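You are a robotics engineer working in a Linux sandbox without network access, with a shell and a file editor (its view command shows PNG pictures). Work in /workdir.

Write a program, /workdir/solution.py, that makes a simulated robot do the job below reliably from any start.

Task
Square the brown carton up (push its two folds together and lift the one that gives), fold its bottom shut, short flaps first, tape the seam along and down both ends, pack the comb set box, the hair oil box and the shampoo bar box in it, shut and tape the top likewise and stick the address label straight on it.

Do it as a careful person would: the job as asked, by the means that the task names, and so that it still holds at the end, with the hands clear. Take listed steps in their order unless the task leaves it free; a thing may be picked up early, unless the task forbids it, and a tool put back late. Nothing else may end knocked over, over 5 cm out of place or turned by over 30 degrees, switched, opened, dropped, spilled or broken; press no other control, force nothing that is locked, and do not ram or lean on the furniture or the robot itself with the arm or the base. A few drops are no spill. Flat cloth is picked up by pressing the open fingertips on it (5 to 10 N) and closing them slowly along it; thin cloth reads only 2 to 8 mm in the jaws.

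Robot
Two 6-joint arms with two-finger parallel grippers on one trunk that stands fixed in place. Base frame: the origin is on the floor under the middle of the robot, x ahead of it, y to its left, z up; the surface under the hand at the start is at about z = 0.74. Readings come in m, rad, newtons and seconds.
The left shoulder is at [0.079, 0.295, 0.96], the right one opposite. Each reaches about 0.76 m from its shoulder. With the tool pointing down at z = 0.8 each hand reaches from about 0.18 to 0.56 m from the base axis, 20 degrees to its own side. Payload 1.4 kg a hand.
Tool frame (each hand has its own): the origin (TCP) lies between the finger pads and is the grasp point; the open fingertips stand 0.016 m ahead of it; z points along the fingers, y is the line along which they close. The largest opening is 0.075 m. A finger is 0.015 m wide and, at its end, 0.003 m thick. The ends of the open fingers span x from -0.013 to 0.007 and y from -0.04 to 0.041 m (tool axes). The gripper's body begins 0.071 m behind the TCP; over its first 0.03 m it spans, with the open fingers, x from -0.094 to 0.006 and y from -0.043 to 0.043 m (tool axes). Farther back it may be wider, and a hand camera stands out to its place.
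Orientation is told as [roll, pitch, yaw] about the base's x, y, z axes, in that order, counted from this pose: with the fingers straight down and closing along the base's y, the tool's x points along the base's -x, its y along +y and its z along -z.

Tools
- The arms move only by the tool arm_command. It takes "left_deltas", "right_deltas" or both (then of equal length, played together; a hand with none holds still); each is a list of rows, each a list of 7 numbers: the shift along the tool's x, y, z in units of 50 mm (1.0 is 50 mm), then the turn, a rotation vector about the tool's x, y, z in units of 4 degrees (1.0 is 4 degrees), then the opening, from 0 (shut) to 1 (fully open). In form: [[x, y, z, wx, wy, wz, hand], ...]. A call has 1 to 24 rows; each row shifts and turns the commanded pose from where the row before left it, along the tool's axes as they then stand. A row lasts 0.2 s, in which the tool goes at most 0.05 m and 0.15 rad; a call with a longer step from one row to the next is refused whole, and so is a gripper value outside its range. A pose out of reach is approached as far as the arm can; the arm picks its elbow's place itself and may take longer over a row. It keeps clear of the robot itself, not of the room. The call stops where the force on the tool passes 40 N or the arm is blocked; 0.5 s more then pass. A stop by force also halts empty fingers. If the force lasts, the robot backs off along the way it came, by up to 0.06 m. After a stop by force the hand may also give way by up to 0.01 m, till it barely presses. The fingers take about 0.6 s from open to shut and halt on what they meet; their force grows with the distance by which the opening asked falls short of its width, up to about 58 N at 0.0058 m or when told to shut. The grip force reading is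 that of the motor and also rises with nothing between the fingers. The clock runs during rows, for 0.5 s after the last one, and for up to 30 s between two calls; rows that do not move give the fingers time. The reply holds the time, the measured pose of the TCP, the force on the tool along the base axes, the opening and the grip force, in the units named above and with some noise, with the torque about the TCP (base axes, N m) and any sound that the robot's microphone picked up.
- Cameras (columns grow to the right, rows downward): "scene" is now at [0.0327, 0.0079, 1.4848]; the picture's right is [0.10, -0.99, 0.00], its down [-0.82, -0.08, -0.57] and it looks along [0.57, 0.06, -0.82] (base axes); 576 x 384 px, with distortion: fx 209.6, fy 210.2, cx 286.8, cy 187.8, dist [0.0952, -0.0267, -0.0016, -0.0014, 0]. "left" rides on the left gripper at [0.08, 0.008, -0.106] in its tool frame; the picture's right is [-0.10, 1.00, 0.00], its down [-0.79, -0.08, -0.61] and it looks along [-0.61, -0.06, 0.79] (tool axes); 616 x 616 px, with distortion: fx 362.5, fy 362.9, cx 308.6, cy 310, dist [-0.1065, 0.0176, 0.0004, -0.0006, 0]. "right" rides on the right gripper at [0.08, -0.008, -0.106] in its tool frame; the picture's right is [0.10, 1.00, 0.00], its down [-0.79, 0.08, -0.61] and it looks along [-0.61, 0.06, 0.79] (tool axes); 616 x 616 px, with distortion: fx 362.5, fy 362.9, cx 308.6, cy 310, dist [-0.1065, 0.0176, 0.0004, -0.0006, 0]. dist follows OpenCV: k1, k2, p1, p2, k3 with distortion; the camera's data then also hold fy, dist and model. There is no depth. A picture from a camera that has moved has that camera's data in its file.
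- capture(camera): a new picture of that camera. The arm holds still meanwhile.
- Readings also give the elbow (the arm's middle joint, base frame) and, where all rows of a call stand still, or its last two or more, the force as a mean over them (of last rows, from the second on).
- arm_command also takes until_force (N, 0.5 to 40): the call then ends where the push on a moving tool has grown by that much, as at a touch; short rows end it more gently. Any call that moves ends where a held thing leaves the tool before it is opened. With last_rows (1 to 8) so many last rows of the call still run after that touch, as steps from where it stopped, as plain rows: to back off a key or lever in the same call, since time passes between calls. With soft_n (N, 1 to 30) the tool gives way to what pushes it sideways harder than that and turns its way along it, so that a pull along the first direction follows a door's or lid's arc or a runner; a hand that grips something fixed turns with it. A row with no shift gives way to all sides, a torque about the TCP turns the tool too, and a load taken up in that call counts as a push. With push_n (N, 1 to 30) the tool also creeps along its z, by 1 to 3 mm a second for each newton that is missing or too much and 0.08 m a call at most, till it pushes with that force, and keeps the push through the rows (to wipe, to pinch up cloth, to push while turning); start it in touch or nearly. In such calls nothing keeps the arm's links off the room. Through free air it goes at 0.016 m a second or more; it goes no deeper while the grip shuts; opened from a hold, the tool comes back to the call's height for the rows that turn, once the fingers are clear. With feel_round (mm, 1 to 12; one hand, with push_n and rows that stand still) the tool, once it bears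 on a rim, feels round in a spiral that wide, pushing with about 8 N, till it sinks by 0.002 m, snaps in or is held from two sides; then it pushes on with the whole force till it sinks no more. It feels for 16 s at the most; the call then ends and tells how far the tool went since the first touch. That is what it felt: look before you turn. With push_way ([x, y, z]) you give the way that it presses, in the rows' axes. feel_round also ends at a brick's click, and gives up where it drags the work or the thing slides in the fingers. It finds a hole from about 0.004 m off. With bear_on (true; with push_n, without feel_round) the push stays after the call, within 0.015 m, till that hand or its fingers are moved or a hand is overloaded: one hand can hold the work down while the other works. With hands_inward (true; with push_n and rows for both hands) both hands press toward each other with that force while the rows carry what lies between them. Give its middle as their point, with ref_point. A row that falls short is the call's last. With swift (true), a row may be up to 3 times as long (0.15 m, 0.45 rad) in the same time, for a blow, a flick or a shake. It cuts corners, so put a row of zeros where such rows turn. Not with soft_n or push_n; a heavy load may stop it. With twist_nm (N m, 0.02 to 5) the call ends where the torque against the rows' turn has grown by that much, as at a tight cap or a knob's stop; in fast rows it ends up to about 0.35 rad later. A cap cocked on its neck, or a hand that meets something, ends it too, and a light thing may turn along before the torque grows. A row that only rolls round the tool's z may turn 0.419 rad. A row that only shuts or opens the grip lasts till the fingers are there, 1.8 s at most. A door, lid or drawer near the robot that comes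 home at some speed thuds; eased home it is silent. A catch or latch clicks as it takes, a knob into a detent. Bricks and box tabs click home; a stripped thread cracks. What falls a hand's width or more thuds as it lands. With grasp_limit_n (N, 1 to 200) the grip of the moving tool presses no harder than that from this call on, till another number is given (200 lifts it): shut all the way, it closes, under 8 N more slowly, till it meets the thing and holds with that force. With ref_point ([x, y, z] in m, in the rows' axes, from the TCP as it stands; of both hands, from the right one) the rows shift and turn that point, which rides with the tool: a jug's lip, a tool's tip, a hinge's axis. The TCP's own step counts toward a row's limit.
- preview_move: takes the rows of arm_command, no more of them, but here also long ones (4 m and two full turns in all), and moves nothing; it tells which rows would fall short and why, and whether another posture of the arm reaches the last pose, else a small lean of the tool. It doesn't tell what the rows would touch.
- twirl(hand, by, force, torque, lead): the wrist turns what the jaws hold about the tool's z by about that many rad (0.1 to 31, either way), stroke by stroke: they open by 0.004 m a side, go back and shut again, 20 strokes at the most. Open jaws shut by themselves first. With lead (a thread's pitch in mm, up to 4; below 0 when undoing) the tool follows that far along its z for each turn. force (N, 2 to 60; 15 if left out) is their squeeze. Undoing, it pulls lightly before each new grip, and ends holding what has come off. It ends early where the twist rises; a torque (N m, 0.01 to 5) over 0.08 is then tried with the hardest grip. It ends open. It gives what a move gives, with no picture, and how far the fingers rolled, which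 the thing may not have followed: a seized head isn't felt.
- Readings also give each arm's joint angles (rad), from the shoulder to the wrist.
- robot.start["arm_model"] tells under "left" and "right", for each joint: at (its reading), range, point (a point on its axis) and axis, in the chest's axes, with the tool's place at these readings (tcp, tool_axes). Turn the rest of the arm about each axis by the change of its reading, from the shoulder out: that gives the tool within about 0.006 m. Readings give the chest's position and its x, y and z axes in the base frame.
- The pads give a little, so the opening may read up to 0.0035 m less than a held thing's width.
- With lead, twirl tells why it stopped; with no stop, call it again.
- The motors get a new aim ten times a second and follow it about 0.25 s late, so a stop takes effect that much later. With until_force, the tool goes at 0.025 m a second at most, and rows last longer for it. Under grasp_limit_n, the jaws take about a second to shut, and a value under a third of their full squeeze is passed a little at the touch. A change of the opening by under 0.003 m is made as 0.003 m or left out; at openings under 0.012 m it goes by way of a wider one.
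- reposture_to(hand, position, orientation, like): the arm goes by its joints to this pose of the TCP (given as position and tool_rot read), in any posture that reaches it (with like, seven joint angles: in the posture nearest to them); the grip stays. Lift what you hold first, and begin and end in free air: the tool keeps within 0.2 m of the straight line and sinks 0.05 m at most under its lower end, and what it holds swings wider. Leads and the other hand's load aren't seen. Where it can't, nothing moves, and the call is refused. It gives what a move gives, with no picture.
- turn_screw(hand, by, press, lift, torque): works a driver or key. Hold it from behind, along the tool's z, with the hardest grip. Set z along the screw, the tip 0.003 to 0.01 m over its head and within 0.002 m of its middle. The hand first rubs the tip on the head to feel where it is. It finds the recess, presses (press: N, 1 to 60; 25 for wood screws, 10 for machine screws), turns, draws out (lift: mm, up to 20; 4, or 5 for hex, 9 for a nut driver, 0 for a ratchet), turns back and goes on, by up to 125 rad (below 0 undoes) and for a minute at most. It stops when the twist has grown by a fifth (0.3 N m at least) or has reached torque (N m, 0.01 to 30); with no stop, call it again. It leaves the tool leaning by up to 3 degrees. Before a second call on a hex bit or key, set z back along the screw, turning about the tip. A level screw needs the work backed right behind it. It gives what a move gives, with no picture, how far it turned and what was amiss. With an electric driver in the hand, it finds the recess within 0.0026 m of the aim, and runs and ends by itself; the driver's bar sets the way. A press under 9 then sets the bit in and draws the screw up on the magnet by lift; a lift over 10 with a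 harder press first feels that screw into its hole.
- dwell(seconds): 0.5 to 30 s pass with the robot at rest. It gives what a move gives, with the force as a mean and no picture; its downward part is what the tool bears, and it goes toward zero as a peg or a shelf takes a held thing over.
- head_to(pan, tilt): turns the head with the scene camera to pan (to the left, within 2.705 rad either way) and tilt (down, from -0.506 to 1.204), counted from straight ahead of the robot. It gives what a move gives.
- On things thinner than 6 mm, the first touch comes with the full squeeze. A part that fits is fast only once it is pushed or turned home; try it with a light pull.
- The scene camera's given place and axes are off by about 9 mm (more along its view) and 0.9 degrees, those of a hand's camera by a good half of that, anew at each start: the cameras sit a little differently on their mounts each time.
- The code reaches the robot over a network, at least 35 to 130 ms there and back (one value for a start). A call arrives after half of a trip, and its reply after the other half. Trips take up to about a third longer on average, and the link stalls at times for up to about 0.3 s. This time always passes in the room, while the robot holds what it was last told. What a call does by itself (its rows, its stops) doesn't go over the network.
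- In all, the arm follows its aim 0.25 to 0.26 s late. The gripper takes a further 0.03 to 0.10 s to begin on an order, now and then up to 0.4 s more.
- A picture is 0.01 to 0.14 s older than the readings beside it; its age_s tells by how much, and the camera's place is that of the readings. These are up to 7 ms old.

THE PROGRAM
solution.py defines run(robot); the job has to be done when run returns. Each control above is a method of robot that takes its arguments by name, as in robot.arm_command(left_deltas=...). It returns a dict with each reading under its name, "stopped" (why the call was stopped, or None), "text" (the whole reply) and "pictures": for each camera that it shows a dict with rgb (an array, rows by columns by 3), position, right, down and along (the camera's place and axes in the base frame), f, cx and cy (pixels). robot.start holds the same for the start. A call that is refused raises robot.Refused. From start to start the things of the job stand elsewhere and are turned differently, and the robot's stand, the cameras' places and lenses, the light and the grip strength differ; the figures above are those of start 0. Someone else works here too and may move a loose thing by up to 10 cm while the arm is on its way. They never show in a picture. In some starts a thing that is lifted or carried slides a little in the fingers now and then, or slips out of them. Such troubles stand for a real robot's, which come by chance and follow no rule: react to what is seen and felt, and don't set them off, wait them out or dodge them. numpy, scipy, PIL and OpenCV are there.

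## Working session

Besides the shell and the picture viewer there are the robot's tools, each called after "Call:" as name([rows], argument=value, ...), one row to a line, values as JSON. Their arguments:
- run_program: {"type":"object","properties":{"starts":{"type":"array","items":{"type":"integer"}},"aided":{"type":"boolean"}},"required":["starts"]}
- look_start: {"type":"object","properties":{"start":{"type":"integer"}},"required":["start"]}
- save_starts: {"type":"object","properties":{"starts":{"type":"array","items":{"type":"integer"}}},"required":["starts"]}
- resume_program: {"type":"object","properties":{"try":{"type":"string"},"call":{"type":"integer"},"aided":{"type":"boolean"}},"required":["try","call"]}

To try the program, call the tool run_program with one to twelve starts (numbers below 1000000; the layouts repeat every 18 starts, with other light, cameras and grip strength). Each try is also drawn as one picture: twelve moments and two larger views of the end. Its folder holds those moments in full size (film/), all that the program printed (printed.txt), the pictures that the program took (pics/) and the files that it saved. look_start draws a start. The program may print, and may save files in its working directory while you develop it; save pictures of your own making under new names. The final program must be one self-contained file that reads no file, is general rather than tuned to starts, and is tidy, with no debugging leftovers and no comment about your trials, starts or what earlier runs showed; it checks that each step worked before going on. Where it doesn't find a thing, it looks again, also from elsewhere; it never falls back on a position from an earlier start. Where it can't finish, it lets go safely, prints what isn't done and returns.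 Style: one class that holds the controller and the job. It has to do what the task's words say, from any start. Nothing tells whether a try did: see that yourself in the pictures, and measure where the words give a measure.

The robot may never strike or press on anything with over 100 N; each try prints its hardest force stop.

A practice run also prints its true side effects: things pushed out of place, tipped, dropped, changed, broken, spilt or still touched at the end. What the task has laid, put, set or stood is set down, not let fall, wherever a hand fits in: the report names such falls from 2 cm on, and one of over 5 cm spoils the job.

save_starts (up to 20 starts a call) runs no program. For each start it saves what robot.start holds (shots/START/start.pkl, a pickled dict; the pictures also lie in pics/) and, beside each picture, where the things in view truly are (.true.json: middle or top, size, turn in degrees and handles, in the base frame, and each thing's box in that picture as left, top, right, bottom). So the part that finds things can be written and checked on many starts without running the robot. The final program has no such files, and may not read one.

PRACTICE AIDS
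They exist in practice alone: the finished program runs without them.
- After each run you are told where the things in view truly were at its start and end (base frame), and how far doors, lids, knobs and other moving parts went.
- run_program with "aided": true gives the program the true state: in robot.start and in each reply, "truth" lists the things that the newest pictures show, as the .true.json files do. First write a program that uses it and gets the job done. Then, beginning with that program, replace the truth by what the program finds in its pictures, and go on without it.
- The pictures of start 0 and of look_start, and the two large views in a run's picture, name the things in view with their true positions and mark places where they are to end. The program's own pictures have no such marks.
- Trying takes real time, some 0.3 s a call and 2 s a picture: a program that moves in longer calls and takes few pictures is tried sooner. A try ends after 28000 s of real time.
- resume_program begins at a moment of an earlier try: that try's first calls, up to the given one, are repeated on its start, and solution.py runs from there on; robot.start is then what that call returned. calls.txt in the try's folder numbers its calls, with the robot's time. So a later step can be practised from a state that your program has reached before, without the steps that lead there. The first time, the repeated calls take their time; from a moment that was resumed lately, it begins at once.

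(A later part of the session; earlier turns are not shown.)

```bash
cd /workdir && cat src/35_look.py src/38_plan.py
```

```text
    # ------------------------------------------------------------------ keeping track of things

    def within_reach(self, hand, frame):
        """A pose near this one that keeps well off the joints' limits."""
        q = np.clip(self.motor_angles(hand, frame), JOINT_LOW + (0.12, 0.12, 0.5, 0.12, 0.12, 0.12), JOINT_HIGH - 0.12)
        return self.true_pose(hand, q)

    def lookout(self, hand, target, wrist):
        """A pose with the wrist at a place, from which a hand's camera sees a point."""
        rotation = tool_axes(target - wrist + 0.07 * Z, -Z - 0.5 * X) @ rot(Y, 18)
        return self.within_reach(hand, pose(wrist + rotation @ (0.044, 0, 0.1663), rotation))

    def withdraw(self, target, post=0):
        """Take the free hands away to where they look at a point."""
        for h in sorted(HANDS, key=lambda h: -self.aim[h][2, 3]):
            if not self.held[h]:
                self.travel(h, self.lookout(h, target, np.array(LOOKOUTS[post]) * (1, SIDE[h], 1)), FULL_OPENING)
                if h in self.astray:
                    self.regain_command(h)

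    def centre(self, name):
        return solids(self.parts(name))[0][:, :3, 3].mean(0)

    def spreads(self, name):
        """How far each number of a thing's state may be off."""
        if name in self.held.values():
            return np.array([0.006] * 3 + [4.0] * 3)
        if name != "carton":
            return ON_TABLE
        flat = self.stance == "lying"
        return np.r_[ON_TABLE, 8 if flat else 2, 0, [0 if flat else 12] * 3]

    def rough_fit(self, name, views):
        """Shift, turn and bend a thing till it best covers its colour in the views."""
        evidence = [(2.0 * (self.share(v, v["rgb"][::2, ::2], self.colours[name]) > 0.5) - 1) * self.clear_of_robot(v)[::2, ::2]
                    for v in views]
        start, spreads = self.things[name], self.spreads(name)
        free = np.flatnonzero(spreads)
        flap = free >= ANGLES["near"]

        def state(x):
            return start + spreads * (x @ np.eye(len(start))[free])

        def cost(x, _):
            frames, sizes = solids(self.parts(name, state(x)))
            corners = np.array([apply(f, CORNERS * s) for f, s in zip(frames, sizes)])
            covered = 0
            for view, colour in zip(views, evidence):
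                mask = np.zeros(colour.shape, np.uint8)
                for pixels in self.project(view, corners):
                    cv2.fillConvexPoly(mask, cv2.convexHull(np.clip(pixels * 8, -8e4, 8e4).astype(np.int32)), 1, shift=4)
                covered += colour[mask > 0].sum()
            return np.abs(x) @ np.where(flap, 10, 3) - covered

        low, high = (np.where(flap, (limit - start[free]) / spreads[free], span) for limit, span in ((-30, -5), (110, 5)))
        self.things[name] = state(minimise(cost, np.zeros(len(free)), low, high, finest=0.015)[0])

    def near_flap(self, views):
        """The near flap stands before the carton's own brown, so its angle is told by the contrast along its edges."""
        angles, parts, score = np.arange(-20, 81, 2), self.parts("carton"), 0
        span = parts.pop(1)[1][1]
        others = solids(parts + sum(self.obstacles("carton").values(), []))
        edge = [(0, y * span, FLAP) for y in np.linspace(-0.45, 0.45, 14)] + [(0, y * span, z) for y in (-0.5, 0.5) for z in (0.045, 0.06, 0.075)]
        points, beside = (np.vstack([apply(self.hinge("near", a), edge + step * np.repeat([Y, Z], (14, 6), 0)) for a in angles])
                          for step in (0, 0.004))
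        for view in views:
            origin, pixels, radius = view["frame"][:3, 3], self.project(view, points), 2 if view["camera"] == "scene" else 4
            normals = (self.project(view, beside) - pixels)[:, ::-1] * (1, -1)
            normals /= np.linalg.norm(normals, axis=1, keepdims=True) + 1e-9
            rgb, clear = self.sample(view, pixels[:, None] + np.arange(-radius, radius + 1)[:, None] * normals[:, None])
            ranges, light = np.linalg.norm(points - origin, axis=1), np.log(rgb.sum(2) + 30)
            in_sight = clear.all(1) & (first_hit(origin, (points - origin) / ranges[:, None], *others) > ranges - 0.01)
            contrast = np.minimum(5 * np.abs(light[:, 2:] - light[:, :-2]).max(1), 1)
            score += (in_sight * (contrast - 0.4)).reshape(len(angles), -1).sum(1)
        score = score - 3 * np.minimum(np.abs(angles - self.angle("near")) / 15, 1)
        return angles[score.argmax()] if score.max() > 6 else self.angle("near")

    def locate(self, name, views):
        """Correct a thing's state from views; returns the part of its outline that was found."""
        self.rough_fit(name, views)
        if name == "carton" and self.stance != "lying":
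            self.fit({name: self.spreads(name)}, views, (6, 4))
            self.bend(near=self.near_flap(views))
        agreement, count = self.fit({name: self.spreads(name)}, views, (6, 4, 3))[name]
        if name == "carton":
            self.bend(far=min(self.angle("far"), 90))
        return agreement * min(1, count / 25)

    def observe(self, name):
        """Look at a thing and correct its state. Where it is not as expected, it may be as last seen, or elsewhere."""
        guesses = [(self.stance, self.things[name])]
        stance, state = self.last_seen[name]
        if not np.array_equal(state, self.things[name]):
            guesses.append((stance if name == "carton" else self.stance, state))
        target, views = self.centre(name), []
        for post in range(len(LOOKOUTS)):
            self.withdraw(target, post)
            if name in self.held.values():
                return
            views += self.looks(*CAMERAS)
            found = []
            for turns, (self.stance, self.things[name]) in itertools.product(((), range(-32, 33, 4), range(36, 325 if name == "gun" else 145, 4)), guesses):
                if turns:
                    self.search(name, views, self.things[name][5] + turns)
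                found.append((self.locate(name, views) - 0.03 * bool(turns), self.stance, self.things[name]))
                if found[-1][0] > 0.65:
                    break
            agreement, self.stance, self.things[name] = max(found, key=lambda f: f[0])
            if agreement > 0.55 - 0.05 * post:
                self.last_seen[name] = self.stance, self.things[name]
                return
            self.stance, self.things[name] = guesses[0]
        raise Failed(f"the {name} is not to be found")

    def glance(self, name):
        """With the hands about to touch a thing, make sure that it still stands where it was seen."""
        if self.rehearsing:
            return
        views, before = self.looks(*CAMERAS), self.things[name]
        in_sight = sum(self.outline(v, name, 4, self.colours[name])[0] for v in views)
        agreement = self.locate(name, views)
        change = np.abs(self.things[name] - before)
        if in_sight > 25 and (agreement < 0.2 or np.hypot(*change[:2]) > 0.012 or change[5] > 8):
            raise Failed(f"the {name} has been moved")
        if name == "carton" or agreement < 0.45:
            self.things[name] = before

    # ------------------------------------------------------------------ rehearsal

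    def strain(self, what, margin, comfort):
        """Count a margin that is less than comfortable: 1 where nothing is left of it."""
        self.strains[what] = max(self.strains.get(what, 0), max(0, 1 - margin / comfort) ** 2)
        if sum(self.strains.values()) > self.tolerated:
            raise Failed("the step is too strained")

    def judge(self, rows):
        """Go through rows in thought, minding the joints' limits and the gaps around the arms."""
        for h, listed in rows.items():
            self.strain((h, "reach"), self.reach(h, [frame for _, _, frame in listed]), 0.1)
        passed = {h: [] for h in rows}
        for row in zip(*rows.values()):
            for h, (self.opening[h], self.push[h], self.aim[h]) in zip(rows, row):
                if self.push[h].any():
                    q = self.pushing(h, self.motor_angles(h, self.aim[h]))
                    self.strain((h, "reach"), min(np.min(q - JOINT_LOW), np.min(JOINT_HIGH - q)) + 0.05, 0.1)
            arms = {h: self.balls(h, self.aim[h], self.opening[h]) for h in HANDS}
            self.strain("arms", self.gap_between(*arms.values()) - self.leeway + 0.005, 0.015)
            for h in rows:
                self.strain((h, "body"), self.body_gap(h, self.aim[h], arms[h]), 0.012)
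                passed[h].append(np.column_stack(arms[h]))
        for name, boxes in self.obstacles().items():
            for h in rows:
                balls = np.array(passed[h])
                if name in self.touched:
                    balls = balls[:, -12:]
                elif name == "table":
                    balls = balls[:, np.r_[2:8, 10:22, -12:0]]
                balls = balls.reshape(-1, 4)
                self.strain((h, name), np.min(distances(balls[:, :3], *solids(boxes)) - balls[:, 3:]), 0.008)

    def sweep(self, name, *places):
        """Note that a thing passes through these places; in a rehearsal, mind what it would meet there."""
        if not self.rehearsing:
            return
        frames, sizes = solids(self.parts(name, whole=True))
        part, local, _ = edge_points(sizes, 0.03)
        local = apply(inverse(self.place(name)), placed(frames[part], local))
        points = np.vstack([apply(place, local) for place in places])
        for other, boxes in {**self.obstacles(name, "table"), "trunk": [(pose(TRUNK[0]), TRUNK[1])]}.items():
            gap = distances(points, *solids(boxes)).min()
            self.strain((name, other), min(gap, 6 * gap), 0.015)

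    def stand(self, name, place):
        """Note that a thing comes to stand at a place; in a rehearsal, mind that it has room there."""
        self.put(name, place)
        self.sweep(name, place)
        if self.rehearsing:
            self.strain((name, "table"), apply(inverse(self.table_corner), place[:3, 3])[0] - 0.06 * (name not in BOXES) - 0.01, 0.03)

    def rehearse(self, step, values, tolerated=np.inf):
        """How much a step would strain; the rehearsal is given up past what is tolerated."""
        before = {n: getattr(self, n) for n in CHANGING}
        self.__dict__.update({n: copy.copy(value) for n, value in before.items()})
        self.rehearsing, self.strains, self.tolerated = True, {}, tolerated
        with contextlib.suppress(Failed):
            step(**values)
        self.__dict__.update(before, rehearsing=False)
        return sum(self.strains.values())

    def plan(self, step, **settings):
        """The least strain of a step and the values for it; each setting is given as (preferred, lowest, highest)."""
        preferred, low, high = np.array(list(settings.values()), float).reshape(-1, 3).T

        def cost(x, best):
            fee = np.sum(((x - preferred) / (high - low)) ** 2)
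            return fee + (self.rehearse(step, dict(zip(settings, x)), best - fee) if fee < best else 0)

        values = dict(zip(settings, minimise(cost, preferred, low, high, enough=0.05)[0])) if settings else {}
        return self.rehearse(step, values), values

    def do(self, step, **settings):
        """Do a step with the values that strain least."""
        strain, values = self.plan(step, **settings)
        self.check(strain < MOST_STRAIN, "there is no room for it")
        step(**values)

    @staticmethod
    def around(x, y, yaw, span=1.0):
        """Settings for a place on the table."""
        return {name: (value, value - span * reach, value + span * reach)
                for name, value, reach in (("x", x, 0.15), ("y", y, 0.15), ("yaw", yaw, 45))}

    def station(self, step, start, **settings):
        """The least strain of a step and the carton's best place for it, sought from a place (x, y, yaw)."""
        def there(x, y, yaw, **values):
            self.sweep("carton", *[blend(self.place("carton"), on_table(x, y, yaw), t) for t in (0.5, 0.75)])
            self.stand("carton", on_table(x, y, yaw))
            step(**values)

        strain, values = self.plan(there, **self.around(*start), **settings)
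        return strain, (values["x"], values["y"], values["yaw"])

    def make_room(self, step, start, **settings):
        """Slide the carton to a better place if it stands badly for a step."""
        strain = self.plan(step, **settings)[0]
        least, place = self.station(step, start, **settings) if strain > 1 else (strain, None)
        for _ in range(3):
            if strain < max(1, least + 0.7) or np.all(np.abs(self.things["carton"][[0, 1, 5]] - place) < (0.006, 0.008, 3)):
                return
            self.slide(*place)
            self.observe("carton")
            strain = self.plan(step, **settings)[0]

    def work(self, step, start, **settings):
        self.make_room(step, start, **settings)
        self.do(step, **settings)
```

```bash
cd /workdir && cat src/40_square.py src/45_flaps.py
```

```text
    # ------------------------------------------------------------------ moving the carton

    def slide(self, *place):
        if self.stance == "lying" and self.angle("corner") < 20:
            self.do(self.slide_flat, **self.around(*place, 0.04), along=(0, -0.09, 0.09), tilt=(14, 10, 30), lean=(10, -20, 35))
        else:
            self.do(self.slide_standing, **self.around(*place, 0.04), left=(0, -40, 60), right=(45, -40, 60))

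    def slide_flat(self, x, y, yaw, along, tilt, lean):
        """Push the flat carton's two folds together and, so held, slide it to another place."""
        start, goal = self.place("carton"), on_table(x, y, yaw)
        places = [blend(start, goal, t) for t in (0.25, 0.5, 0.75, 1)]

        def fold(side, frame, gap=0.0, height=0.0025, force=0.0):
            point = (along, side * (LENGTH / 2 + 0.003 + gap) - WIDTH * (side < 0), height)
            return touch(frame, point, rot(X, -side * tilt) @ down(0, lean), -side * force * Y, finger=side)

        self.touched = ("carton",)
        self.sweep("carton", *places)
        for h in HANDS:
            self.travel(h, fold(SIDE[h], start, 0.008, 0.07)[0], FULL_OPENING)
        self.glance("carton")
        self.both(lambda s: fold(s, start, 0.008, 0.02))
        self.settle(*HANDS)
        self.both(lambda s: [fold(s, start, 0.007), fold(s, start), fold(s, start, force=5)], 0.3)
        self.stand("carton", goal)
        self.both(lambda s: [fold(s, place, 0, 0.014, 6) for place in [start] + places] + [fold(s, goal, 0, 0.006, 6)], 0.4)
        self.both(lambda s: [fold(s, goal, 0, 0.006), fold(s, goal, 0.007, 0.007), fold(s, goal, 0.008, 0.06)], 0.6)

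    @staticmethod
    def end_wall(side, frame, x, z, gap, force, lean, lift=0.0):
        """Waypoint with closed fingertips at one of the carton's end walls."""
        rotation = rot(Y, -lean) @ (rot(X, -45) @ down(-12) if side > 0 else rot(X, 34) @ down(-26))
        return touch(frame, (x, side * (LENGTH / 2 + 0.0035 + gap), z), rotation, (0, -side * force, lift))

    def clamp(self, wall):
        """Close in on the carton from both ends; wall(side, gap, force) gives the waypoints."""
        self.touched = ("carton",)
        for h in HANDS:
            self.travel(h, wall(SIDE[h], 0.035, 0)[0], 0.0)
        self.glance("carton")
        self.both(lambda s: wall(s, 0.015, 0))
        self.settle(*HANDS)
        self.both(lambda s: wall(s, 0.002, 0), 0.3)
        self.both(lambda s: wall(s, 0.002, CLAMP), 0.5)

    def slide_standing(self, x, y, yaw, left, right):
        """Hold the carton between two fingertips and slide it to another place."""
        start, height = self.place("carton"), self.rim()[2, 3] - TABLE - 0.03
        goal = on_table(x, y, yaw + np.clip(yaw - yaw_of(start), -2.5, 2.5) * (self.stance == "upright"))
        places = [blend(start, goal, t) for t in (0.25, 0.5, 0.75, 1)]

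        def wall(side, gap, force, frame=start, up=0.0):
            return self.end_wall(side, frame, 0, height + up, gap, force, left if side > 0 else right)

        self.sweep("carton", *places)
        self.clamp(wall)
        self.stand("carton", goal)
        self.both(lambda s: [wall(s, 0.002, CLAMP, place, 0.003) for place in places]
                  + [wall(s, 0.002, CLAMP, goal), wall(s, 0.002, 0, goal)], 0.5)
        self.both(lambda s: wall(s, 0.035, 0, goal))

    # ------------------------------------------------------------------ squaring up

    def pin_lip(self, lip):
        """Press on the strip by which the lower layer stands out. Its height is felt against the table's."""
        def press(x):
            self.move(left=lip(x, 0.005, 8), speed=0.25)
            return apply(self.tool("left"), TIP)[2] - TABLE

        table = press(-0.144)
        for x, rise in ((-0.131, 0.0075), (-0.128, 0.009), (-0.125, 0.006), (-0.122, 0.0105)):
            height = 0.01 if self.rehearsing else table + rise
            self.move(left=[shifted(self.aim["left"], 0.008 * Z), (lip(x - 0.013, height)[0], 0 * Z)], speed=0.5)
            self.settle("left", tolerance=0.0008)
            self.move(left=lip(x, height), speed=0.25)
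            if 0.0012 < press(x) - table < 0.0052 or self.rehearsing:
                return
        raise Failed("the lower layer is not under the finger")

    def open_up(self, to, along, tilt, lean, pitch, swing):
        """Pin the lower layer, push the right fold towards the left one and lift it.

        Then, with the fingers astride that fold, hold the walls well past square, so that they spring back to square.
        """
        carton, start = self.place("carton"), self.angle("corner")

        def lip(x, z, force=0.0):
            return touch(carton, (x, -0.02, z), tool_axes(rot(Y, pitch) @ rot(Z, -swing) @ X, Y), -force * Z)

        def fold(angle, gap=0.0, up=0.0):
            point = (along, -LENGTH / 2 - gap, up) + rot(X, -angle) @ (-0.157 * Y)
            return touch(carton, point, rot(X, tilt) @ down(0, lean), finger=-1)

        def astride(angle, force=0.0, gap=0.0, up=0.0):
            over = 0.072 - 0.013 * np.tan(np.radians(angle - 90)) - gap
            point = (along, over - LENGTH / 2, 0.007 + up) + rot(X, -angle) @ (-WIDTH * Y)
            return touch(carton, point, rot(X, 10) @ down(0, min(lean, 25)), -force * Z, finger=1)

        self.touched = ("carton",)
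        if start < 75:
            start *= start > 10
            self.travel("left", lip(-0.147, 0.04)[0], 0.0)
            self.travel("right", fold(start, 0.023, 0.07)[0], FULL_OPENING)
            self.glance("carton")
            self.move(lip(-0.144, 0.012), fold(start, 0.023, 0.02))
            self.settle(*HANDS)
            self.pin_lip(lip)
            self.move(right=[fold(start, 0.022, 0.004), fold(start, 0.007, 0.004)], speed=0.25)
            self.move(right=[fold(a) for a in (5, 12, 25, 45, 60, 75, 90, 100) if a > start], speed=0.4)
            self.bend(corner=100)
            self.move(right=[astride(100), astride(100, 4)], speed=0.4)
            self.move(left=[lip(-0.14, 0.018), lip(-0.15, 0.04)])
        else:
            self.travel("right", astride(start, 0, 0.012, 0.05)[0], FULL_OPENING)
            self.glance("carton")
            self.move(right=[astride(start, 0, 0.012, 0.003), astride(start), astride(start, 4)], speed=0.4)
        self.move(right=[astride(a, f) for a, f in zip(np.linspace(self.angle("corner"), to, 5)[1:], (4, 3, 2, 1))], speed=0.4)
        self.bend(corner=to)
        self.sweep("carton", carton)
        self.wait(15)
        self.bend(corner=SPRING * to)
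        self.move(right=[astride(a, 0, 0, 0.002) for a in np.linspace(to, 100, 4)] + [astride(85, 0, 0, 0.01), astride(85, 0, 0.01, 0.05)], speed=0.4)

    # ------------------------------------------------------------------ turning the carton

    def stand_up(self, x, y, yaw, swing):
        """Take the lying carton by its uppermost bottom flap and stand it on its top flaps."""
        start, goal = self.place("carton") @ pose(0.135 * X), on_table(x, y, yaw) @ pose(-0.0865 * X)
        stages = [(start, 16, 0), (blend(start, goal, 0.2), 25, 0.02), (goal, 50, 0.02), (goal, 70, 0.015)]

        def flap(foot, turn, slope, back=0.0, up=0.0):
            hinge = foot @ pose(rot(Y, turn) @ (-0.185, 0, 0.1715) + up * Z, rot(Y, slope))
            return hinge @ pose(-(0.062 + back) * X, rot(Y, -90) @ down(90) @ rot(Y, -swing))

        self.touched = ("carton",)
        self.sweep("carton", *[foot @ pose(up * Z, rot(Y, turn)) @ pose(-0.135 * X) for foot, turn, up in stages])
        self.travel("right", flap(start, 0, 16, 0.05), FULL_OPENING)
        self.glance("carton")
        self.settle("right")
        self.move(right=flap(start, 0, 16), speed=0.5)
        self.settle("right")
        self.grip("right", 0.0, 30)
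        self.stance = "upside down"
        self.stand("carton", on_table(x, y, yaw))
        self.move(right=[flap(foot, turn, turn, up=up) for foot, turn, up in stages], speed=0.6)
        self.move(right=[(flap(goal, 70, 70), -2 * Z), flap(goal, 80, 72), flap(goal, 90, 74), 0 * Z], speed=0.4)
        self.grip("right", 0.05)
        self.move(right=[flap(goal, 90, 68, 0.015), flap(goal, 90, 55, 0.02, 0.05), flap(goal, 90, 50, 0.02, 0.08)])

    def turn_over(self, x, y, yaw):
        """Hold the carton between two fingertips, near its closed end, and roll it away onto that end."""
        start, goal, height = self.place("carton"), on_table(x, y, yaw), self.rim()[2, 3] - TABLE
        held = np.array([-0.066, 0, 0.164])
        stages = [(10, .05, 0), (20, .01, 0), (32, -.03, 0), (42, -.03, 1), (52, -.03, 1), (62, -.03, 1), (72, -.03, 0),
                  (81, -.03, 0), (90, -.03, 0), (90.1, .01, 0), (91, .01, 1.5), (100, .01, 1.5), (110, .01, 1.5),
                  (120, .01, 1.5), (130, .01, 1.5), (140, 0, 0), (150, -.02, 0), (165, -.05, 0), (180, -.0865, 0)]

        def rolled(turn, pivot):
            return pose(pivot * X, rot(Y, turn)) @ pose((-0.0865, 0, -height * (turn > 90)))

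        def wall(side, gap, force, frame=start, point=held, turn=0, press=0):
            lean = 0 if side > 0 else np.interp(turn, (90, 180), (50, 15))
            return self.end_wall(side, frame, point[0], point[2], gap, force, lean, -press)

        turning, end = [blend(start, goal, t) for t in (0.25, 0.5, 0.75, 1)], apply(rolled(180, -0.0865), held)
        self.sweep("carton", *turning, *[goal @ rolled(turn, pivot) for turn, pivot, _ in stages[::2]])
        self.clamp(wall)
        self.stance = "upright"
        self.bend(near=0, left=0, far=0, right=0)
        self.stand("carton", goal)
        self.both(lambda s: [wall(s, 0.002, CLAMP, place, held + 0.004 * Z) for place in turning], 0.5)
        self.both(lambda s: [wall(s, 0.002, CLAMP, goal, apply(rolled(turn, pivot), held), turn, press)
                             for turn, pivot, press in stages] + [wall(s, 0.002, 0, goal, end, 180)], 0.5)
        self.both(lambda s: wall(s, 0.03, 0, goal, end + 0.01 * Z, 180))

    # ------------------------------------------------------------------ folding the flaps

    def hinge(self, name, angle):
        """Frame on a flap's crease: z runs along the flap as it stands at an angle, x towards its inner side."""
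        frame, size = self.parts("carton")[(ANGLES[name] - ANGLES["near"]) * (2 if self.stance == "upright" else 3)]
        return frame @ pose(size[2] / 2 * Z, rot(Y, angle))

    def on_flap(self, name, angle, rotation, force, along, radius, off):
        """Waypoint with closed fingertips on the outside of a flap; the rotation is in the carton's axes."""
        hinge = self.hinge(name, angle)
        return tip_at(apply(hinge, (-off, along, radius)), self.place("carton")[:3, :3] @ rotation), force * hinge[:3, 0]

    def bend_flap(self, name, to, along, tilt):
        """Pinch a flap and bend it in, bearing down so that the carton stays put. A new crease is stiff."""
        hand, side, start = "right" if name in HANDS else "left", 1 if name in ("near", "right") else -1, self.angle(name)

        def pinch(angle, back=0.0):
            return self.hinge(name, angle) @ pose((0, side * along, 0.063), rot(X, -side * tilt) @ down(-90 * side)) @ pose(-back * Z)

        self.touched = ("carton",)
        self.travel(hand, pinch(start, 0.05), 0.05)
        self.glance("carton")
        self.settle(hand)
        self.move(**{hand: pinch(start)}, speed=0.6)
        self.settle(hand)
        self.move(**{hand: 0.015})
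        self.grip(hand, 0.0, 30)
        self.check(0.001 < self.width(hand) < 0.007, f"the {name} flap is not between the fingers")
        angles = np.linspace(start, to, 7)
        self.follow(hand, [[-5 * Z]] + [[pinch(a) for a in angles[i:i + 2]] for i in (1, 3, 5)], 0.025, f"the {name} flap jams", 0.6)
        self.wait(5 if to > 60 else 1)
        self.bend(**{name: 0.56 * to})
        self.move(**{hand: [pinch(0.75 * to), (pinch(0.57 * to), 0 * Z)]})
        self.grip(hand, 0.03)
        self.move(**{hand: pinch(0.57 * to, 0.06)})

    def shut_near(self, tilt):
        """Push both short flaps deep into the carton, so that they spring back to level, and bend the near flap in.

        Where packed things stop the right short flap, the right hand holds it down till the near flap lies on it.
        """
        packed = self.stance == "upright"
        deepest = {1: 156, -1: 118 if packed else 156}

        def flap(side, angle, force=0.0, x=0.0, radius=0.065, off=0.005):
            rotation = rot(Y, -np.interp(angle, (0, 90), (22, 12))) @ down(-90 * side, np.interp(angle, (90, 156), (35, 16)))
            return self.on_flap(HANDS[side < 0], angle, rotation, force, side * x, radius, off)

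        def leave(side):
            return [flap(side, a) for a in (135, 120, 105, 90, 70, 50)] + [flap(side, 10, 0, 0, 0.1, 0.03)]

        self.touched = ("carton",)
        for h in HANDS:
            self.travel(h, flap(SIDE[h], 10, 0, 0, 0.1, 0.03)[0], 0.0)
        self.glance("carton")
        self.both(lambda s: flap(s, 10, off=0.01))
        self.settle(*HANDS)
        self.both(lambda s: [flap(s, min(a, deepest[s]), min(a / 30, 4)) for a in np.linspace(30, 156, 10)], 0.6)
        self.wait(8)
        self.bend(left=96, right=92 if packed else 96)
        self.move(leave(1), [flap(-1, 105, 2), flap(-1, 98, 2, 0.03)] if packed else leave(-1))
        self.bend_flap("near", 80, 0.106, tilt)
        if packed:
            self.move(right=[(shifted(self.aim["right"], 0.01 * Z), 0 * Z), shifted(self.aim["right"], (0, -0.02, 0.1))], speed=0.6)

    def shut_far(self, tilt, lean):
        """Bend the far flap in while the right hand presses the near one flat, out of the other hand's way."""
        start = self.angle("near")

        def press(angle, force=0.0, off=0.0):
            return self.on_flap("near", angle, rot(Y, -lean) @ down(90, lean), force, -0.07, 0.055, 0.003 + off)

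        self.touched = ("carton",)
        self.travel("right", shifted(press(start, off=0.015)[0], 0.04 * Z), 0.0)
        self.glance("carton")
        self.move(right=press(start, off=0.012))
        self.move(right=[press(a, f) for a, f in zip(np.linspace(start, 90, 5), (0, 2, 4, 5, 6))], speed=0.5)
        self.bend(near=90)
        self.bend_flap("far", 80, 0.106, tilt)
        self.bend(near=50)
        self.move(right=[press(90), press(70), press(48), press(48, off=0.02), shifted(press(48, off=0.02)[0], 0.04 * Z)], speed=0.6)
```

```bash
cd /workdir && cat src/50_tape.py src/55_pack.py src/60_job.py
```

```text
    # ------------------------------------------------------------------ taking and setting down

    def hold(self, hand, name, tool=None):
        """Note that a hand holds a thing, as it lies to a tool pose; with None, that it holds nothing."""
        self.held[hand], self.load[hand], self.working_point[hand] = name, (0.0, TIP), TIP
        self.carried[hand] = np.zeros((0, 4))
        if name:
            self.grasp[hand] = grasp = inverse(self.aim[hand] if tool is None else tool) @ self.place(name)
            if name == "gun":
                balls = GUN_BALLS
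                self.load[hand], self.working_point[hand] = (GUN_WEIGHT, apply(grasp, GUN_CENTRE)), apply(grasp, ROLLER)
            else:
                points = edge_points(solids(self.parts(name))[1], 0.04)[1]
                balls = np.column_stack([points, np.full(len(points), 0.001)])
            self.carried[hand] = np.column_stack([apply(grasp, balls[:, :3]), balls[:, 3]])

    def bringing(self, hand, place):
        """The tool pose that has what the hand holds at a place."""
        return place @ inverse(self.grasp[hand])

    def lay(self, hand, x, y, yaw):
        """Set what a hand holds down on the table."""
        name = self.held[hand]
        place = on_table(x, y, yaw) @ pose(BOXES.get(name, 0 * Z)[2] / 2 * Z)
        goal = self.bringing(hand, place)
        self.touched = (name,)
        self.travel(hand, shifted(goal, 0.06 * Z))
        self.move(**{hand: shifted(goal, 0.025 * Z)}, speed=0.7)
        self.settle(hand, tolerance=0.003)
        self.move(**{hand: shifted(goal, 0.002 * Z)}, speed=0.3)
        self.hold(hand, None)
        self.stand(name, place)
        self.move(**{hand: goal}, speed=0.3)
        self.grip(hand, BOXES[name][0] + 0.012 if name in BOXES else 0.05)
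        self.move(**{hand: shifted(goal, 0.08 * Z)})

    def put_back(self, hand):
        """Set what a hand holds down where it was taken."""
        self.do(functools.partial(self.lay, hand), **self.around(*self.things[self.held[hand]][[0, 1, 5]], 0.3))

    def take_gun(self, yaw, lean):
        """Grip the lying gun by its handle, with the camera towards its end (yaw 0) or its head (yaw 180)."""
        def handle(up=0.0):
            return self.place("gun") @ pose(GRIP + up * Z, down(yaw, lean))

        self.touched = ("gun",)
        self.travel("right", handle(0.06), 0.055)
        self.glance("gun")
        self.gun_home = self.gun_home or tuple(self.things["gun"][[0, 1, 5]])
        self.move(right=handle(0.045))
        self.settle("right")
        self.move(right=handle(), speed=0.5)
        self.settle("right")
        self.move(right=0.03)
        self.grip("right", 0.0)
        self.check(0.012 < self.width("right") < 0.028, "the gun's handle is not in the fingers")
        self.hold("right", "gun")
        self.move(right=[handle(0.025), handle(0.06)], speed=0.4)

    def move_gun(self, x, y, yaw, lean):
        self.take_gun(0, lean)
        self.lay("right", x, y, yaw)

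    # ------------------------------------------------------------------ taping

    def tape_seam(self, midway, slope):
        """Roll the tape up the right end, along the seam and down the left end, and cut it; the left hand holds."""
        rim, roll, hold = self.rim(), 6.5, 12.0

        def gun(y, z, slope, along=0.0, up=0.0):
            rotation = np.column_stack([-Z, -Y, -X]) @ rot(Z, 98 - slope)
            return self.bringing("right", rim @ pose((0, y, z) - rotation @ ROLLER, rotation)), rim[:3, :3] @ (0, along, up)

        def on_seam(z, force=0.0, against=0.0):
            return touch(rim, (0, 0.075, 0.003 + z), down(-90, 27), (0, against, -force))

        def beside(z, force=0.0, against=0.0):
            return touch(rim, (0.062, 0.01, 0.002 + z), rot((-0.64, 0.77, 0), 47) @ down(-60), (0, against, -force))

        def lead(*path, speed=0.3):
            self.follow("right", path, 0.018, "the gun's roller is off its way", speed)

        self.touched = ("carton",)
        self.travel("left", on_seam(0.085)[0], FULL_OPENING)
        self.glance("carton")
        self.move(left=on_seam(0.06))
        self.settle("left")
        self.move(left=[on_seam(0.04, 3), on_seam(0.02, 7), (*on_seam(0, hold), 0.06)], speed=0.5)
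        self.travel("right", gun(-0.17, 0.03, 90)[0])
        self.move(right=gun(-0.15, -0.06, 90))
        self.settle("right")
        self.move(right=gun(-0.135, -0.06, 90), speed=0.2)
        self.move(on_seam(0, hold, -0.65 * roll), gun(-0.135, -0.052, 90, roll), 0.5)
        self.move(right=gun(-0.135, -0.004, 90, roll), speed=0.2)
        self.move(on_seam(0, hold), gun(-0.135, -0.004, 90, 0.5), 0.5)
        self.move(right=[gun(-0.134, 0.014, 88), gun(-0.108, 0.018, 86)], speed=0.4)
        lead(gun(-0.106, 0.013, 86, 0, -roll), gun(-0.085, 0.013, 87, 1, -roll), gun(midway, 0.013, slope, 1, -roll))
        self.bend(near=90, far=90, left=92, right=92)
        self.move(left=[on_seam(0), shifted(on_seam(0.03)[0], 0.01 * rim[:3, 1]), (*beside(0.025), 0.0), beside(0.01)])
        self.move(left=beside(0), speed=0.3)
        self.move(left=beside(0, hold))
        lead(gun(0.03, 0.013, 58, 1, -roll), gun(0.112, 0.013, 44, 1, -roll))
        lead([gun(0.116, 0.013, 43), gun(0.139, 0.012, 42), gun(0.142, -0.014, 41), gun(0.135, -0.016, 41)])
        self.move(beside(0, hold, 0.55 * roll), gun(0.135, -0.019, 41, -roll, -1), 0.5)
        lead(gun(0.135, -0.057, 41, -roll, -1), speed=0.2)
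        self.sounds = ""
        for slope in (56, 62, 68):
            self.move(right=gun(0.123 + max(0.012, -0.0275 * np.cos(np.radians(slope + 63))), -0.057, slope, -4), speed=0.3)
            if "snap" in self.sounds:
                break
        self.move(beside(0, hold), gun(0.141, -0.05, slope), 0.5)
        self.move(right=[gun(0.16, -0.05, slope), gun(0.16, 0.05, slope)])
        self.move(left=[beside(0), beside(0.025)])

    def tape_is_on(self):
        """Whether the tape, less blue than the carton beside it, runs all along the seam and down both ends."""
        rim, legs = self.rim(), (-0.012, -0.022, -0.032)
        points = np.array([(0, y, z) for y in (-0.123, 0.123) for z in legs] + [(0, y, 0.002) for y in np.linspace(-0.11, 0.11, 12)])
        normals, best = np.repeat([-Y, Y, Z], (3, 3, 12), 0), np.full(len(points), -np.inf)
        views = self.looks(*CAMERAS)
        self.travel("right", self.lookout("right", apply(rim, points[0]), apply(rim, (-0.22, -0.3, 0.2))), FULL_OPENING)
        for view in views + self.looks("right"):
            rgb, clear = self.sample(view, self.project(view, apply(rim, points[:, None] + np.outer((-0.012, 0.012, -0.05, 0.05), X))))
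            blue, lines = self.chroma(rgb)[..., 1], apply(inverse(rim), view["frame"][:3, 3]) - points
            facing = clear.all(1) & (np.sum(lines * normals, 1) > 0.2 * np.linalg.norm(lines, axis=1))
            best[facing] = np.maximum(best, blue[:, 2:].min(1) - blue[:, :2].mean(1))[facing]
        self.tape_contrast = best
        return np.all(best[np.isfinite(best)] > 0.12)

    # ------------------------------------------------------------------ packing

    def box_frame(self, name):
        """A frame on a box's top, with y along it and x away from the robot."""
        width, _, height = BOXES[name]
        x, y, _, _, _, yaw = self.things[name]
        return on_table(x, y, wrapped(yaw, 180)) @ pose(height * Z), width

    def draw_box(self, name, by, pitch):
        """Hook the fingertips behind a box and draw it out: towards the robot or, with a pitch over 90, away from it."""
        (top, width), side = self.box_frame(name), np.sign(90 - pitch)

        def hook(x, z, pull=0.0, press=0.0):
            return touch(top, (side * (width / 2 + x), 0, z), rot(Y, pitch) @ tool_axes(X, Y), (-side * pull, 0, -press))

        self.touched = (name, "label", "feeder")
        self.travel("left", hook(-0.025, 0.025)[0], 0.0)
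        self.glance(name)
        self.settle("left")
        self.move(left=[hook(0.008, 0.004), hook(0.013, -0.004), -3 * Z, hook(0.013 - by, -0.004, 2, 3), 0 * Z], speed=0.3)
        self.move(left=hook(-by, 0.02))
        self.stand(name, shifted(self.place(name), -side * (by - 0.005) * top[:3, 0]))

    def take_box(self, name, along, lean, tilt):
        """Grip a box lightly across its width and lift it. In a tilted hand it turns till it lies flat on the pads."""
        width, depth = BOXES[name][0], DEPTH[name] - 0.0002 * tilt

        def top(up, tilt=tilt):
            return touch(self.box_frame(name)[0], (0, along, -depth), rot(Y, tilt) @ down(-90, lean))[0] @ pose(-up * rot(Y, lean) @ Z)

        self.touched = (name,)
        self.travel("left", top(0.055), width + 0.012 + 0.0002 * tilt)
        self.glance(name)
        self.move(left=top(depth + 0.012), speed=0.7)
        self.settle("left")
        self.move(left=top(0), speed=0.5)
        self.settle("left")
        self.move(left=width + 0.006)
        self.grip("left", 0.0, 9)
        self.check(abs(self.width("left") - width) < 0.007, f"the {name} is not in the fingers")
        self.hold("left", name, top(0, 0))
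        self.move(left=shifted(top(0), 0.065 * Z), speed=0.6)

    def stow_box(self, name):
        """Lower a box to the carton's floor and, unless it is the last, push it to a long wall."""
        carton, (width, _, height), side = self.place("carton"), BOXES[name], WALL[name]
        x, y, floor = 0.012 * side - 0.002 * (side == 0), -0.032, 0.008

        def box(up, x=x):
            lean = np.interp(up, (0.06, 0.19), (3 + 250 * x, 16))
            turn = rot(Z, 0 if self.grasp["left"][0, 1] > 0 else 180)
            return self.bringing("left", carton @ pose((x, y, floor + up), rot(Y, -lean)) @ pose(height / 2 * Z, turn))

        def tips(x, z):
            return touch(carton, (x, y, floor + z), rot(Y, -5 - 250 * x) @ down(-90, 16))

        self.touched = ("carton", name)
        self.travel("left", box(0.21))
        self.settle("left")
        self.move(left=[box(0.16), box(0.11), box(0.06), box(0.04)], speed=0.7)
        self.move(left=box(0.002), speed=0.3)
        self.check(self.width("left") > width - 0.007, f"the {name} has left the fingers")
        self.grip("left", width + 0.007)
        self.hold("left", None)
        self.put(name, carton @ pose((side * (0.082 - width / 2), y, floor + height / 2)))
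        self.move(left=box(DEPTH[name] + 0.012), speed=0.6)
        if side:
            behind = x - side * (width / 2 + 0.014)
            self.move(left=[0.0, tips(behind, height + 0.012), tips(behind, 0.012)], speed=0.6)
            self.move(left=tips(side * (0.079 - width), 0.012), speed=0.4)
            self.move(left=[tips(side * 0.015, 0.015), tips(0, 0.07)], speed=0.7)
        self.move(left=[box(0.06, 0), box(0.13, 0), box(0.2, 0)])

    def is_packed(self, name):
        """Whether most of a box shows inside the carton, seen from above."""
        carton, (width, length, height) = self.place("carton"), BOXES[name]
        self.travel("left", self.within_reach("left", carton @ pose((0, 0.03, 0.225), down(-90, 16))), FULL_OPENING)
        view, = self.looks("left")
        rgb, clear = self.sample(view, self.project(view, apply(carton, self.grid((-0.08, 0.08), (-0.115, 0.115), 0.008 + height))))
        self.packed_share = np.sum(clear & (self.share(view, rgb, self.colours[name]) > 0.6)) * CELL ** 2 / (width * length)
        return self.packed_share > 0.4

    # ------------------------------------------------------------------ labelling

    def take_label(self, pitch, swing):
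        """Pinch the label's free end and peel it off the feeder."""
        def pinch(x, z=0.0):
            return touch(self.place("label"), (x, 0, z), rot(Z, swing) @ rot(Y, pitch) @ tool_axes(X, Y))[0]

        self.touched = ("label", "feeder")
        self.travel("left", pinch(-0.075, 0.008), 0.03)
        self.glance("label")
        self.settle("left")
        self.move(left=pinch(-0.043), speed=0.3)
        self.settle("left")
        self.move(left=0.012)
        self.grip("left", 0.0)
        self.hold("left", "label")
        self.move(left=[pinch(-0.043, 0.008), pinch(-0.04, 0.025), pinch(-0.04, 0.06), pinch(-0.06, 0.1)], speed=0.4)

    def lay_label(self):
        """Lay the label along the seam, half over the tape, and dab it on with the other hand."""
        rim = self.rim()

        def end(y, z, tip):
            return self.bringing("left", rim @ pose((0.035, y, 0.002 + z), rot(Z, -90) @ rot(Y, tip)) @ pose(0.043 * X))

        def dab(y, z=0.0, force=0.0):
            return touch(rim, (0.035, y, 0.002 + z), down(40, 20), -force * Z)

        self.touched = ("carton", "label")
        self.travel("left", end(0.035, 0.075, 0))
        self.settle("left")
        self.move(left=[end(0.03, 0.05, 0), end(0.036, 0.03, 2), end(0.041, 0.012, 5), end(0.043, 0.004, 7)], speed=0.3)
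        leaving = [end(0.05, 0.004, 7), end(0.07, 0.004, 7), end(0.1, 0.02, 7)]
        self.hold("left", None)
        self.put("label", rim @ pose((0.035, 0, 0.004), rot(Z, -90)))
        self.travel("right", dab(-0.045, 0.03)[0], 0.0)
        for y in (-0.045, -0.02):
            self.move(right=[dab(y, 0.01), dab(y), dab(y, 0, 5), dab(y, 0, 5), dab(y), dab(y, 0.01)], speed=0.5)
        self.move(right=[dab(-0.01, 0.01), dab(-0.01), dab(-0.01, 0, 5)], speed=0.5)
        self.move(left=[0.012] + leaving, speed=0.2)
        self.travel("left", self.lookout("left", rim[:3, 3], np.array(LOOKOUTS[0])), FULL_OPENING)
        self.move(right=[dab(-0.01), dab(-0.01, 0.012)], speed=0.5)
        for y in (0.02, 0.045):
            self.move(right=[dab(y, 0.012), dab(y), dab(y, 0, 5), dab(y, 0, 5), dab(y), dab(y, 0.012)], speed=0.5)
        self.move(right=dab(0.045, 0.04))

    # ------------------------------------------------------------------ the job

    def back_off(self):
        """After trouble: stop pushing, let go of the carton, lift the hands off it and set down what they hold."""
        for h in HANDS:
            if self.held[h] != "label" and self.width(h) < 0.004:
                self.hold(h, None)
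        with contextlib.suppress(Failed):
            self.move(*[(self.tool(h), 0 * Z) for h in HANDS])
        for h in HANDS:
            with contextlib.suppress(Failed):
                if not self.held[h] and self.opening[h] < self.width(h) - 0.001:
                    self.grip(h, min(self.width(h) + 0.02, FULL_OPENING))
                if self.aim[h][2, 3] < 1.05:
                    self.move(**{h: shifted(self.aim[h] @ pose(-0.03 * Z * (not self.held[h])), (0.07 if self.held[h] else 0.02) * Z)}, speed=0.5)
        for h in HANDS:
            if self.held[h] not in (None, "label"):
                self.withdraw(self.centre("carton"))
                self.put_back(h)

    def until(self, done, what, step, name="carton"):
        """Try a step, looking at a thing after each time, till it is done."""
        for _ in range(TRIES):
            if done():
                return
            try:
                step()
            except Failed as trouble:
                print(f"Trouble in trying to {what}: {trouble}.")
                self.back_off()
            self.observe(name)
        self.check(done(), f"could not {what}")

    def ready_gun(self):
        """Lay the gun out of the way, turned so that the hand can grip it with the camera towards its head."""
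        def turn(**values):
            self.move_gun(**values)
            if self.rehearsing:
                self.take_gun(*TAPING_GRIP)

        self.observe("gun")
        self.until(lambda: self.gun_home and self.plan(functools.partial(self.take_gun, *TAPING_GRIP))[0] < 2, "lay the gun ready",
                   lambda: self.do(turn, **self.around(*STATIONS["gun"]), lean=(5, -15, 40)), "gun")

    def square_up(self):
        settings = {"along": (-0.042, -0.09, 0.05), "tilt": (25, 10, 30), "lean": (28, 0, 40), "pitch": (48, 44, 61), "swing": (10, 0, 35)}
        held = []

        def whole(**values):
            self.open_up(133, **values)
            self.withdraw(self.centre("carton"))
            self.stand_up(*STATIONS["upside down"], 35)

        def attempt():
            corner = self.angle("corner")
            to = np.clip(held[-1] * 90 / corner, held[-1] + 3, 146) if held and corner > 70 else 133
            if corner < 20:
                self.make_room(whole, STATIONS["squaring"], **settings)
            self.do(functools.partial(self.open_up, to), **settings)
            held.append(to)

        self.observe("carton")
        self.until(lambda: self.angle("corner") > 86, "square the carton up", attempt)

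    def stand_on_top(self):
        def attempt():
            self.do(self.stand_up, **self.around(*STATIONS["upside down"], 0.5), swing=(30, 10, 60))

        self.until(lambda: self.stance == "upside down", "stand the carton on its top", attempt)

    def shut(self):
        """Fold the four upper flaps in, the short ones first."""
        start, short = STATIONS[self.stance], {"along": (0.01, 0, 0.02), "tilt": (28, 18, 34)}
        near, far = {"tilt": (76, 68, 85)}, {"tilt": (70, 40, 85), "lean": (15, 10, 28)}

        def whole(along, tilt, near_tilt, far_tilt, lean):
            for step, *values in ((self.bend_flap, "left", 46, along, tilt), (self.bend_flap, "right", 46, along, tilt),
                                  (self.shut_near, near_tilt), (self.shut_far, far_tilt, lean)):
                step(*values)
                self.withdraw(self.centre("carton"))

        def crease(name):
            self.work(functools.partial(self.bend_flap, name, 46), start, **short)
            self.creased.add(name)

        self.creased = set()
        self.make_room(whole, start, **short, near_tilt=near["tilt"], far_tilt=far["tilt"], lean=far["lean"])
        for name in HANDS:
            self.until(lambda: name in self.creased, f"bend the {name} flap", functools.partial(crease, name))
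        self.until(lambda: min(self.angle("left"), self.angle("right")) > 55 and self.angle("near") > 30, "fold the short flaps",
                   lambda: self.work(self.shut_near, start, **near))
        self.until(lambda: self.angle("far") > 30, "fold the far flap", lambda: self.work(self.shut_far, start, **far))

    def tape(self):
        slopes = {"midway": (-0.045, -0.07, -0.03), "slope": (89, 84, 100)}

        def armed(**values):
            self.hold("right", "gun", self.place("gun") @ pose(GRIP, down(*TAPING_GRIP)))
            self.tape_seam(**values)

        def attempt():
            self.make_room(armed, STATIONS["taping"], **slopes)
            self.ready_gun()
            self.take_gun(*TAPING_GRIP)
            self.do(self.tape_seam, **slopes)
            self.withdraw(self.centre("carton"))
            self.put_back("right")

        self.until(lambda: min(self.angle("near"), self.angle("far")) > 80 and self.tape_is_on(), "tape the seam", attempt)

    def turn_upright(self):
        self.until(lambda: self.stance == "upright", "turn the carton over",
                   lambda: self.do(self.turn_over, **self.around(*STATIONS["turning"], 0.6)))

    def pack(self, name):
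        settings = {"along": (0, -0.015, 0.015), "lean": (16, 6, 24), "tilt": (0, 0, 15)}
        hooks = ({"by": (0.05, 0.035, 0.06), "pitch": (45, 35, 60)}, {"by": (0.03, 0.02, 0.045), "pitch": (128, 120, 140)})
        start, tried = STATIONS["packing"], []

        def whole(**values):
            self.take_box(name, **values)
            self.stow_box(name)

        def drawn(by, pitch, **values):
            self.draw_box(name, by, pitch)
            self.take_box(name, **values)

        def attempt():
            tried.append(name)
            self.observe(name)
            direct = self.station(functools.partial(self.take_box, name), start, **settings)[0]
            if direct > 0.7:
                strains = [self.station(drawn, start, **hook, **settings)[0] for hook in hooks]
                if min(strains) + 0.7 < direct:
                    hook = hooks[np.argmin(strains)]
                    self.make_room(drawn, start, **hook, **settings)
                    values = self.plan(drawn, **hook, **settings)[1]
                    self.draw_box(name, values["by"], values["pitch"])
                    self.observe(name)
            self.work(whole, start, **settings)

        self.until(lambda: tried and self.is_packed(name), f"pack the {name}", attempt)
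        del self.things[name]

    def return_gun(self):
        self.observe("gun")
        self.until(lambda: np.all(np.abs(wrapped(self.things["gun"][[0, 1, 5]] - self.gun_home)) < (0.022, 0.022, 12)), "put the gun back",
                   lambda: self.do(self.move_gun, **self.around(*self.gun_home, 0.1), lean=(5, -15, 40)), "gun")

    def label(self):
        settings = {"pitch": (25, 18, 40), "swing": (0, -50, 50)}

        def whole(**values):
            self.take_label(**values)
            self.lay_label()

        def on_top():
            return self.things["label"][2] > self.rim()[2, 3] - 0.01

        self.observe("label")
        self.note_feeder()
        self.until(on_top, "stick the label on",
                   lambda: self.do(self.lay_label) if self.held["left"] else self.work(whole, STATIONS["taping"], **settings), "label")
        self.observe("carton")
        label = inverse(self.rim()) @ self.place("label")
        self.check(abs(wrapped(yaw_of(label), 90)) < 6 and np.all(np.abs(label[:2, 3]) < (0.05, 0.06)), "the label is not straight on the top")

    def stages(self):
        return [("lay the gun ready", self.ready_gun), ("square the carton up", self.square_up),
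                ("stand it on its top", self.stand_on_top), ("fold its bottom shut", self.shut), ("tape its bottom", self.tape),
                ("turn it over", self.turn_upright), *[(f"pack the {name}", functools.partial(self.pack, name)) for name in BOXES],
                ("fold its top shut", self.shut), ("tape its top", self.tape), ("put the gun back", self.return_gun),
                ("stick the label on straight", self.label)]
```

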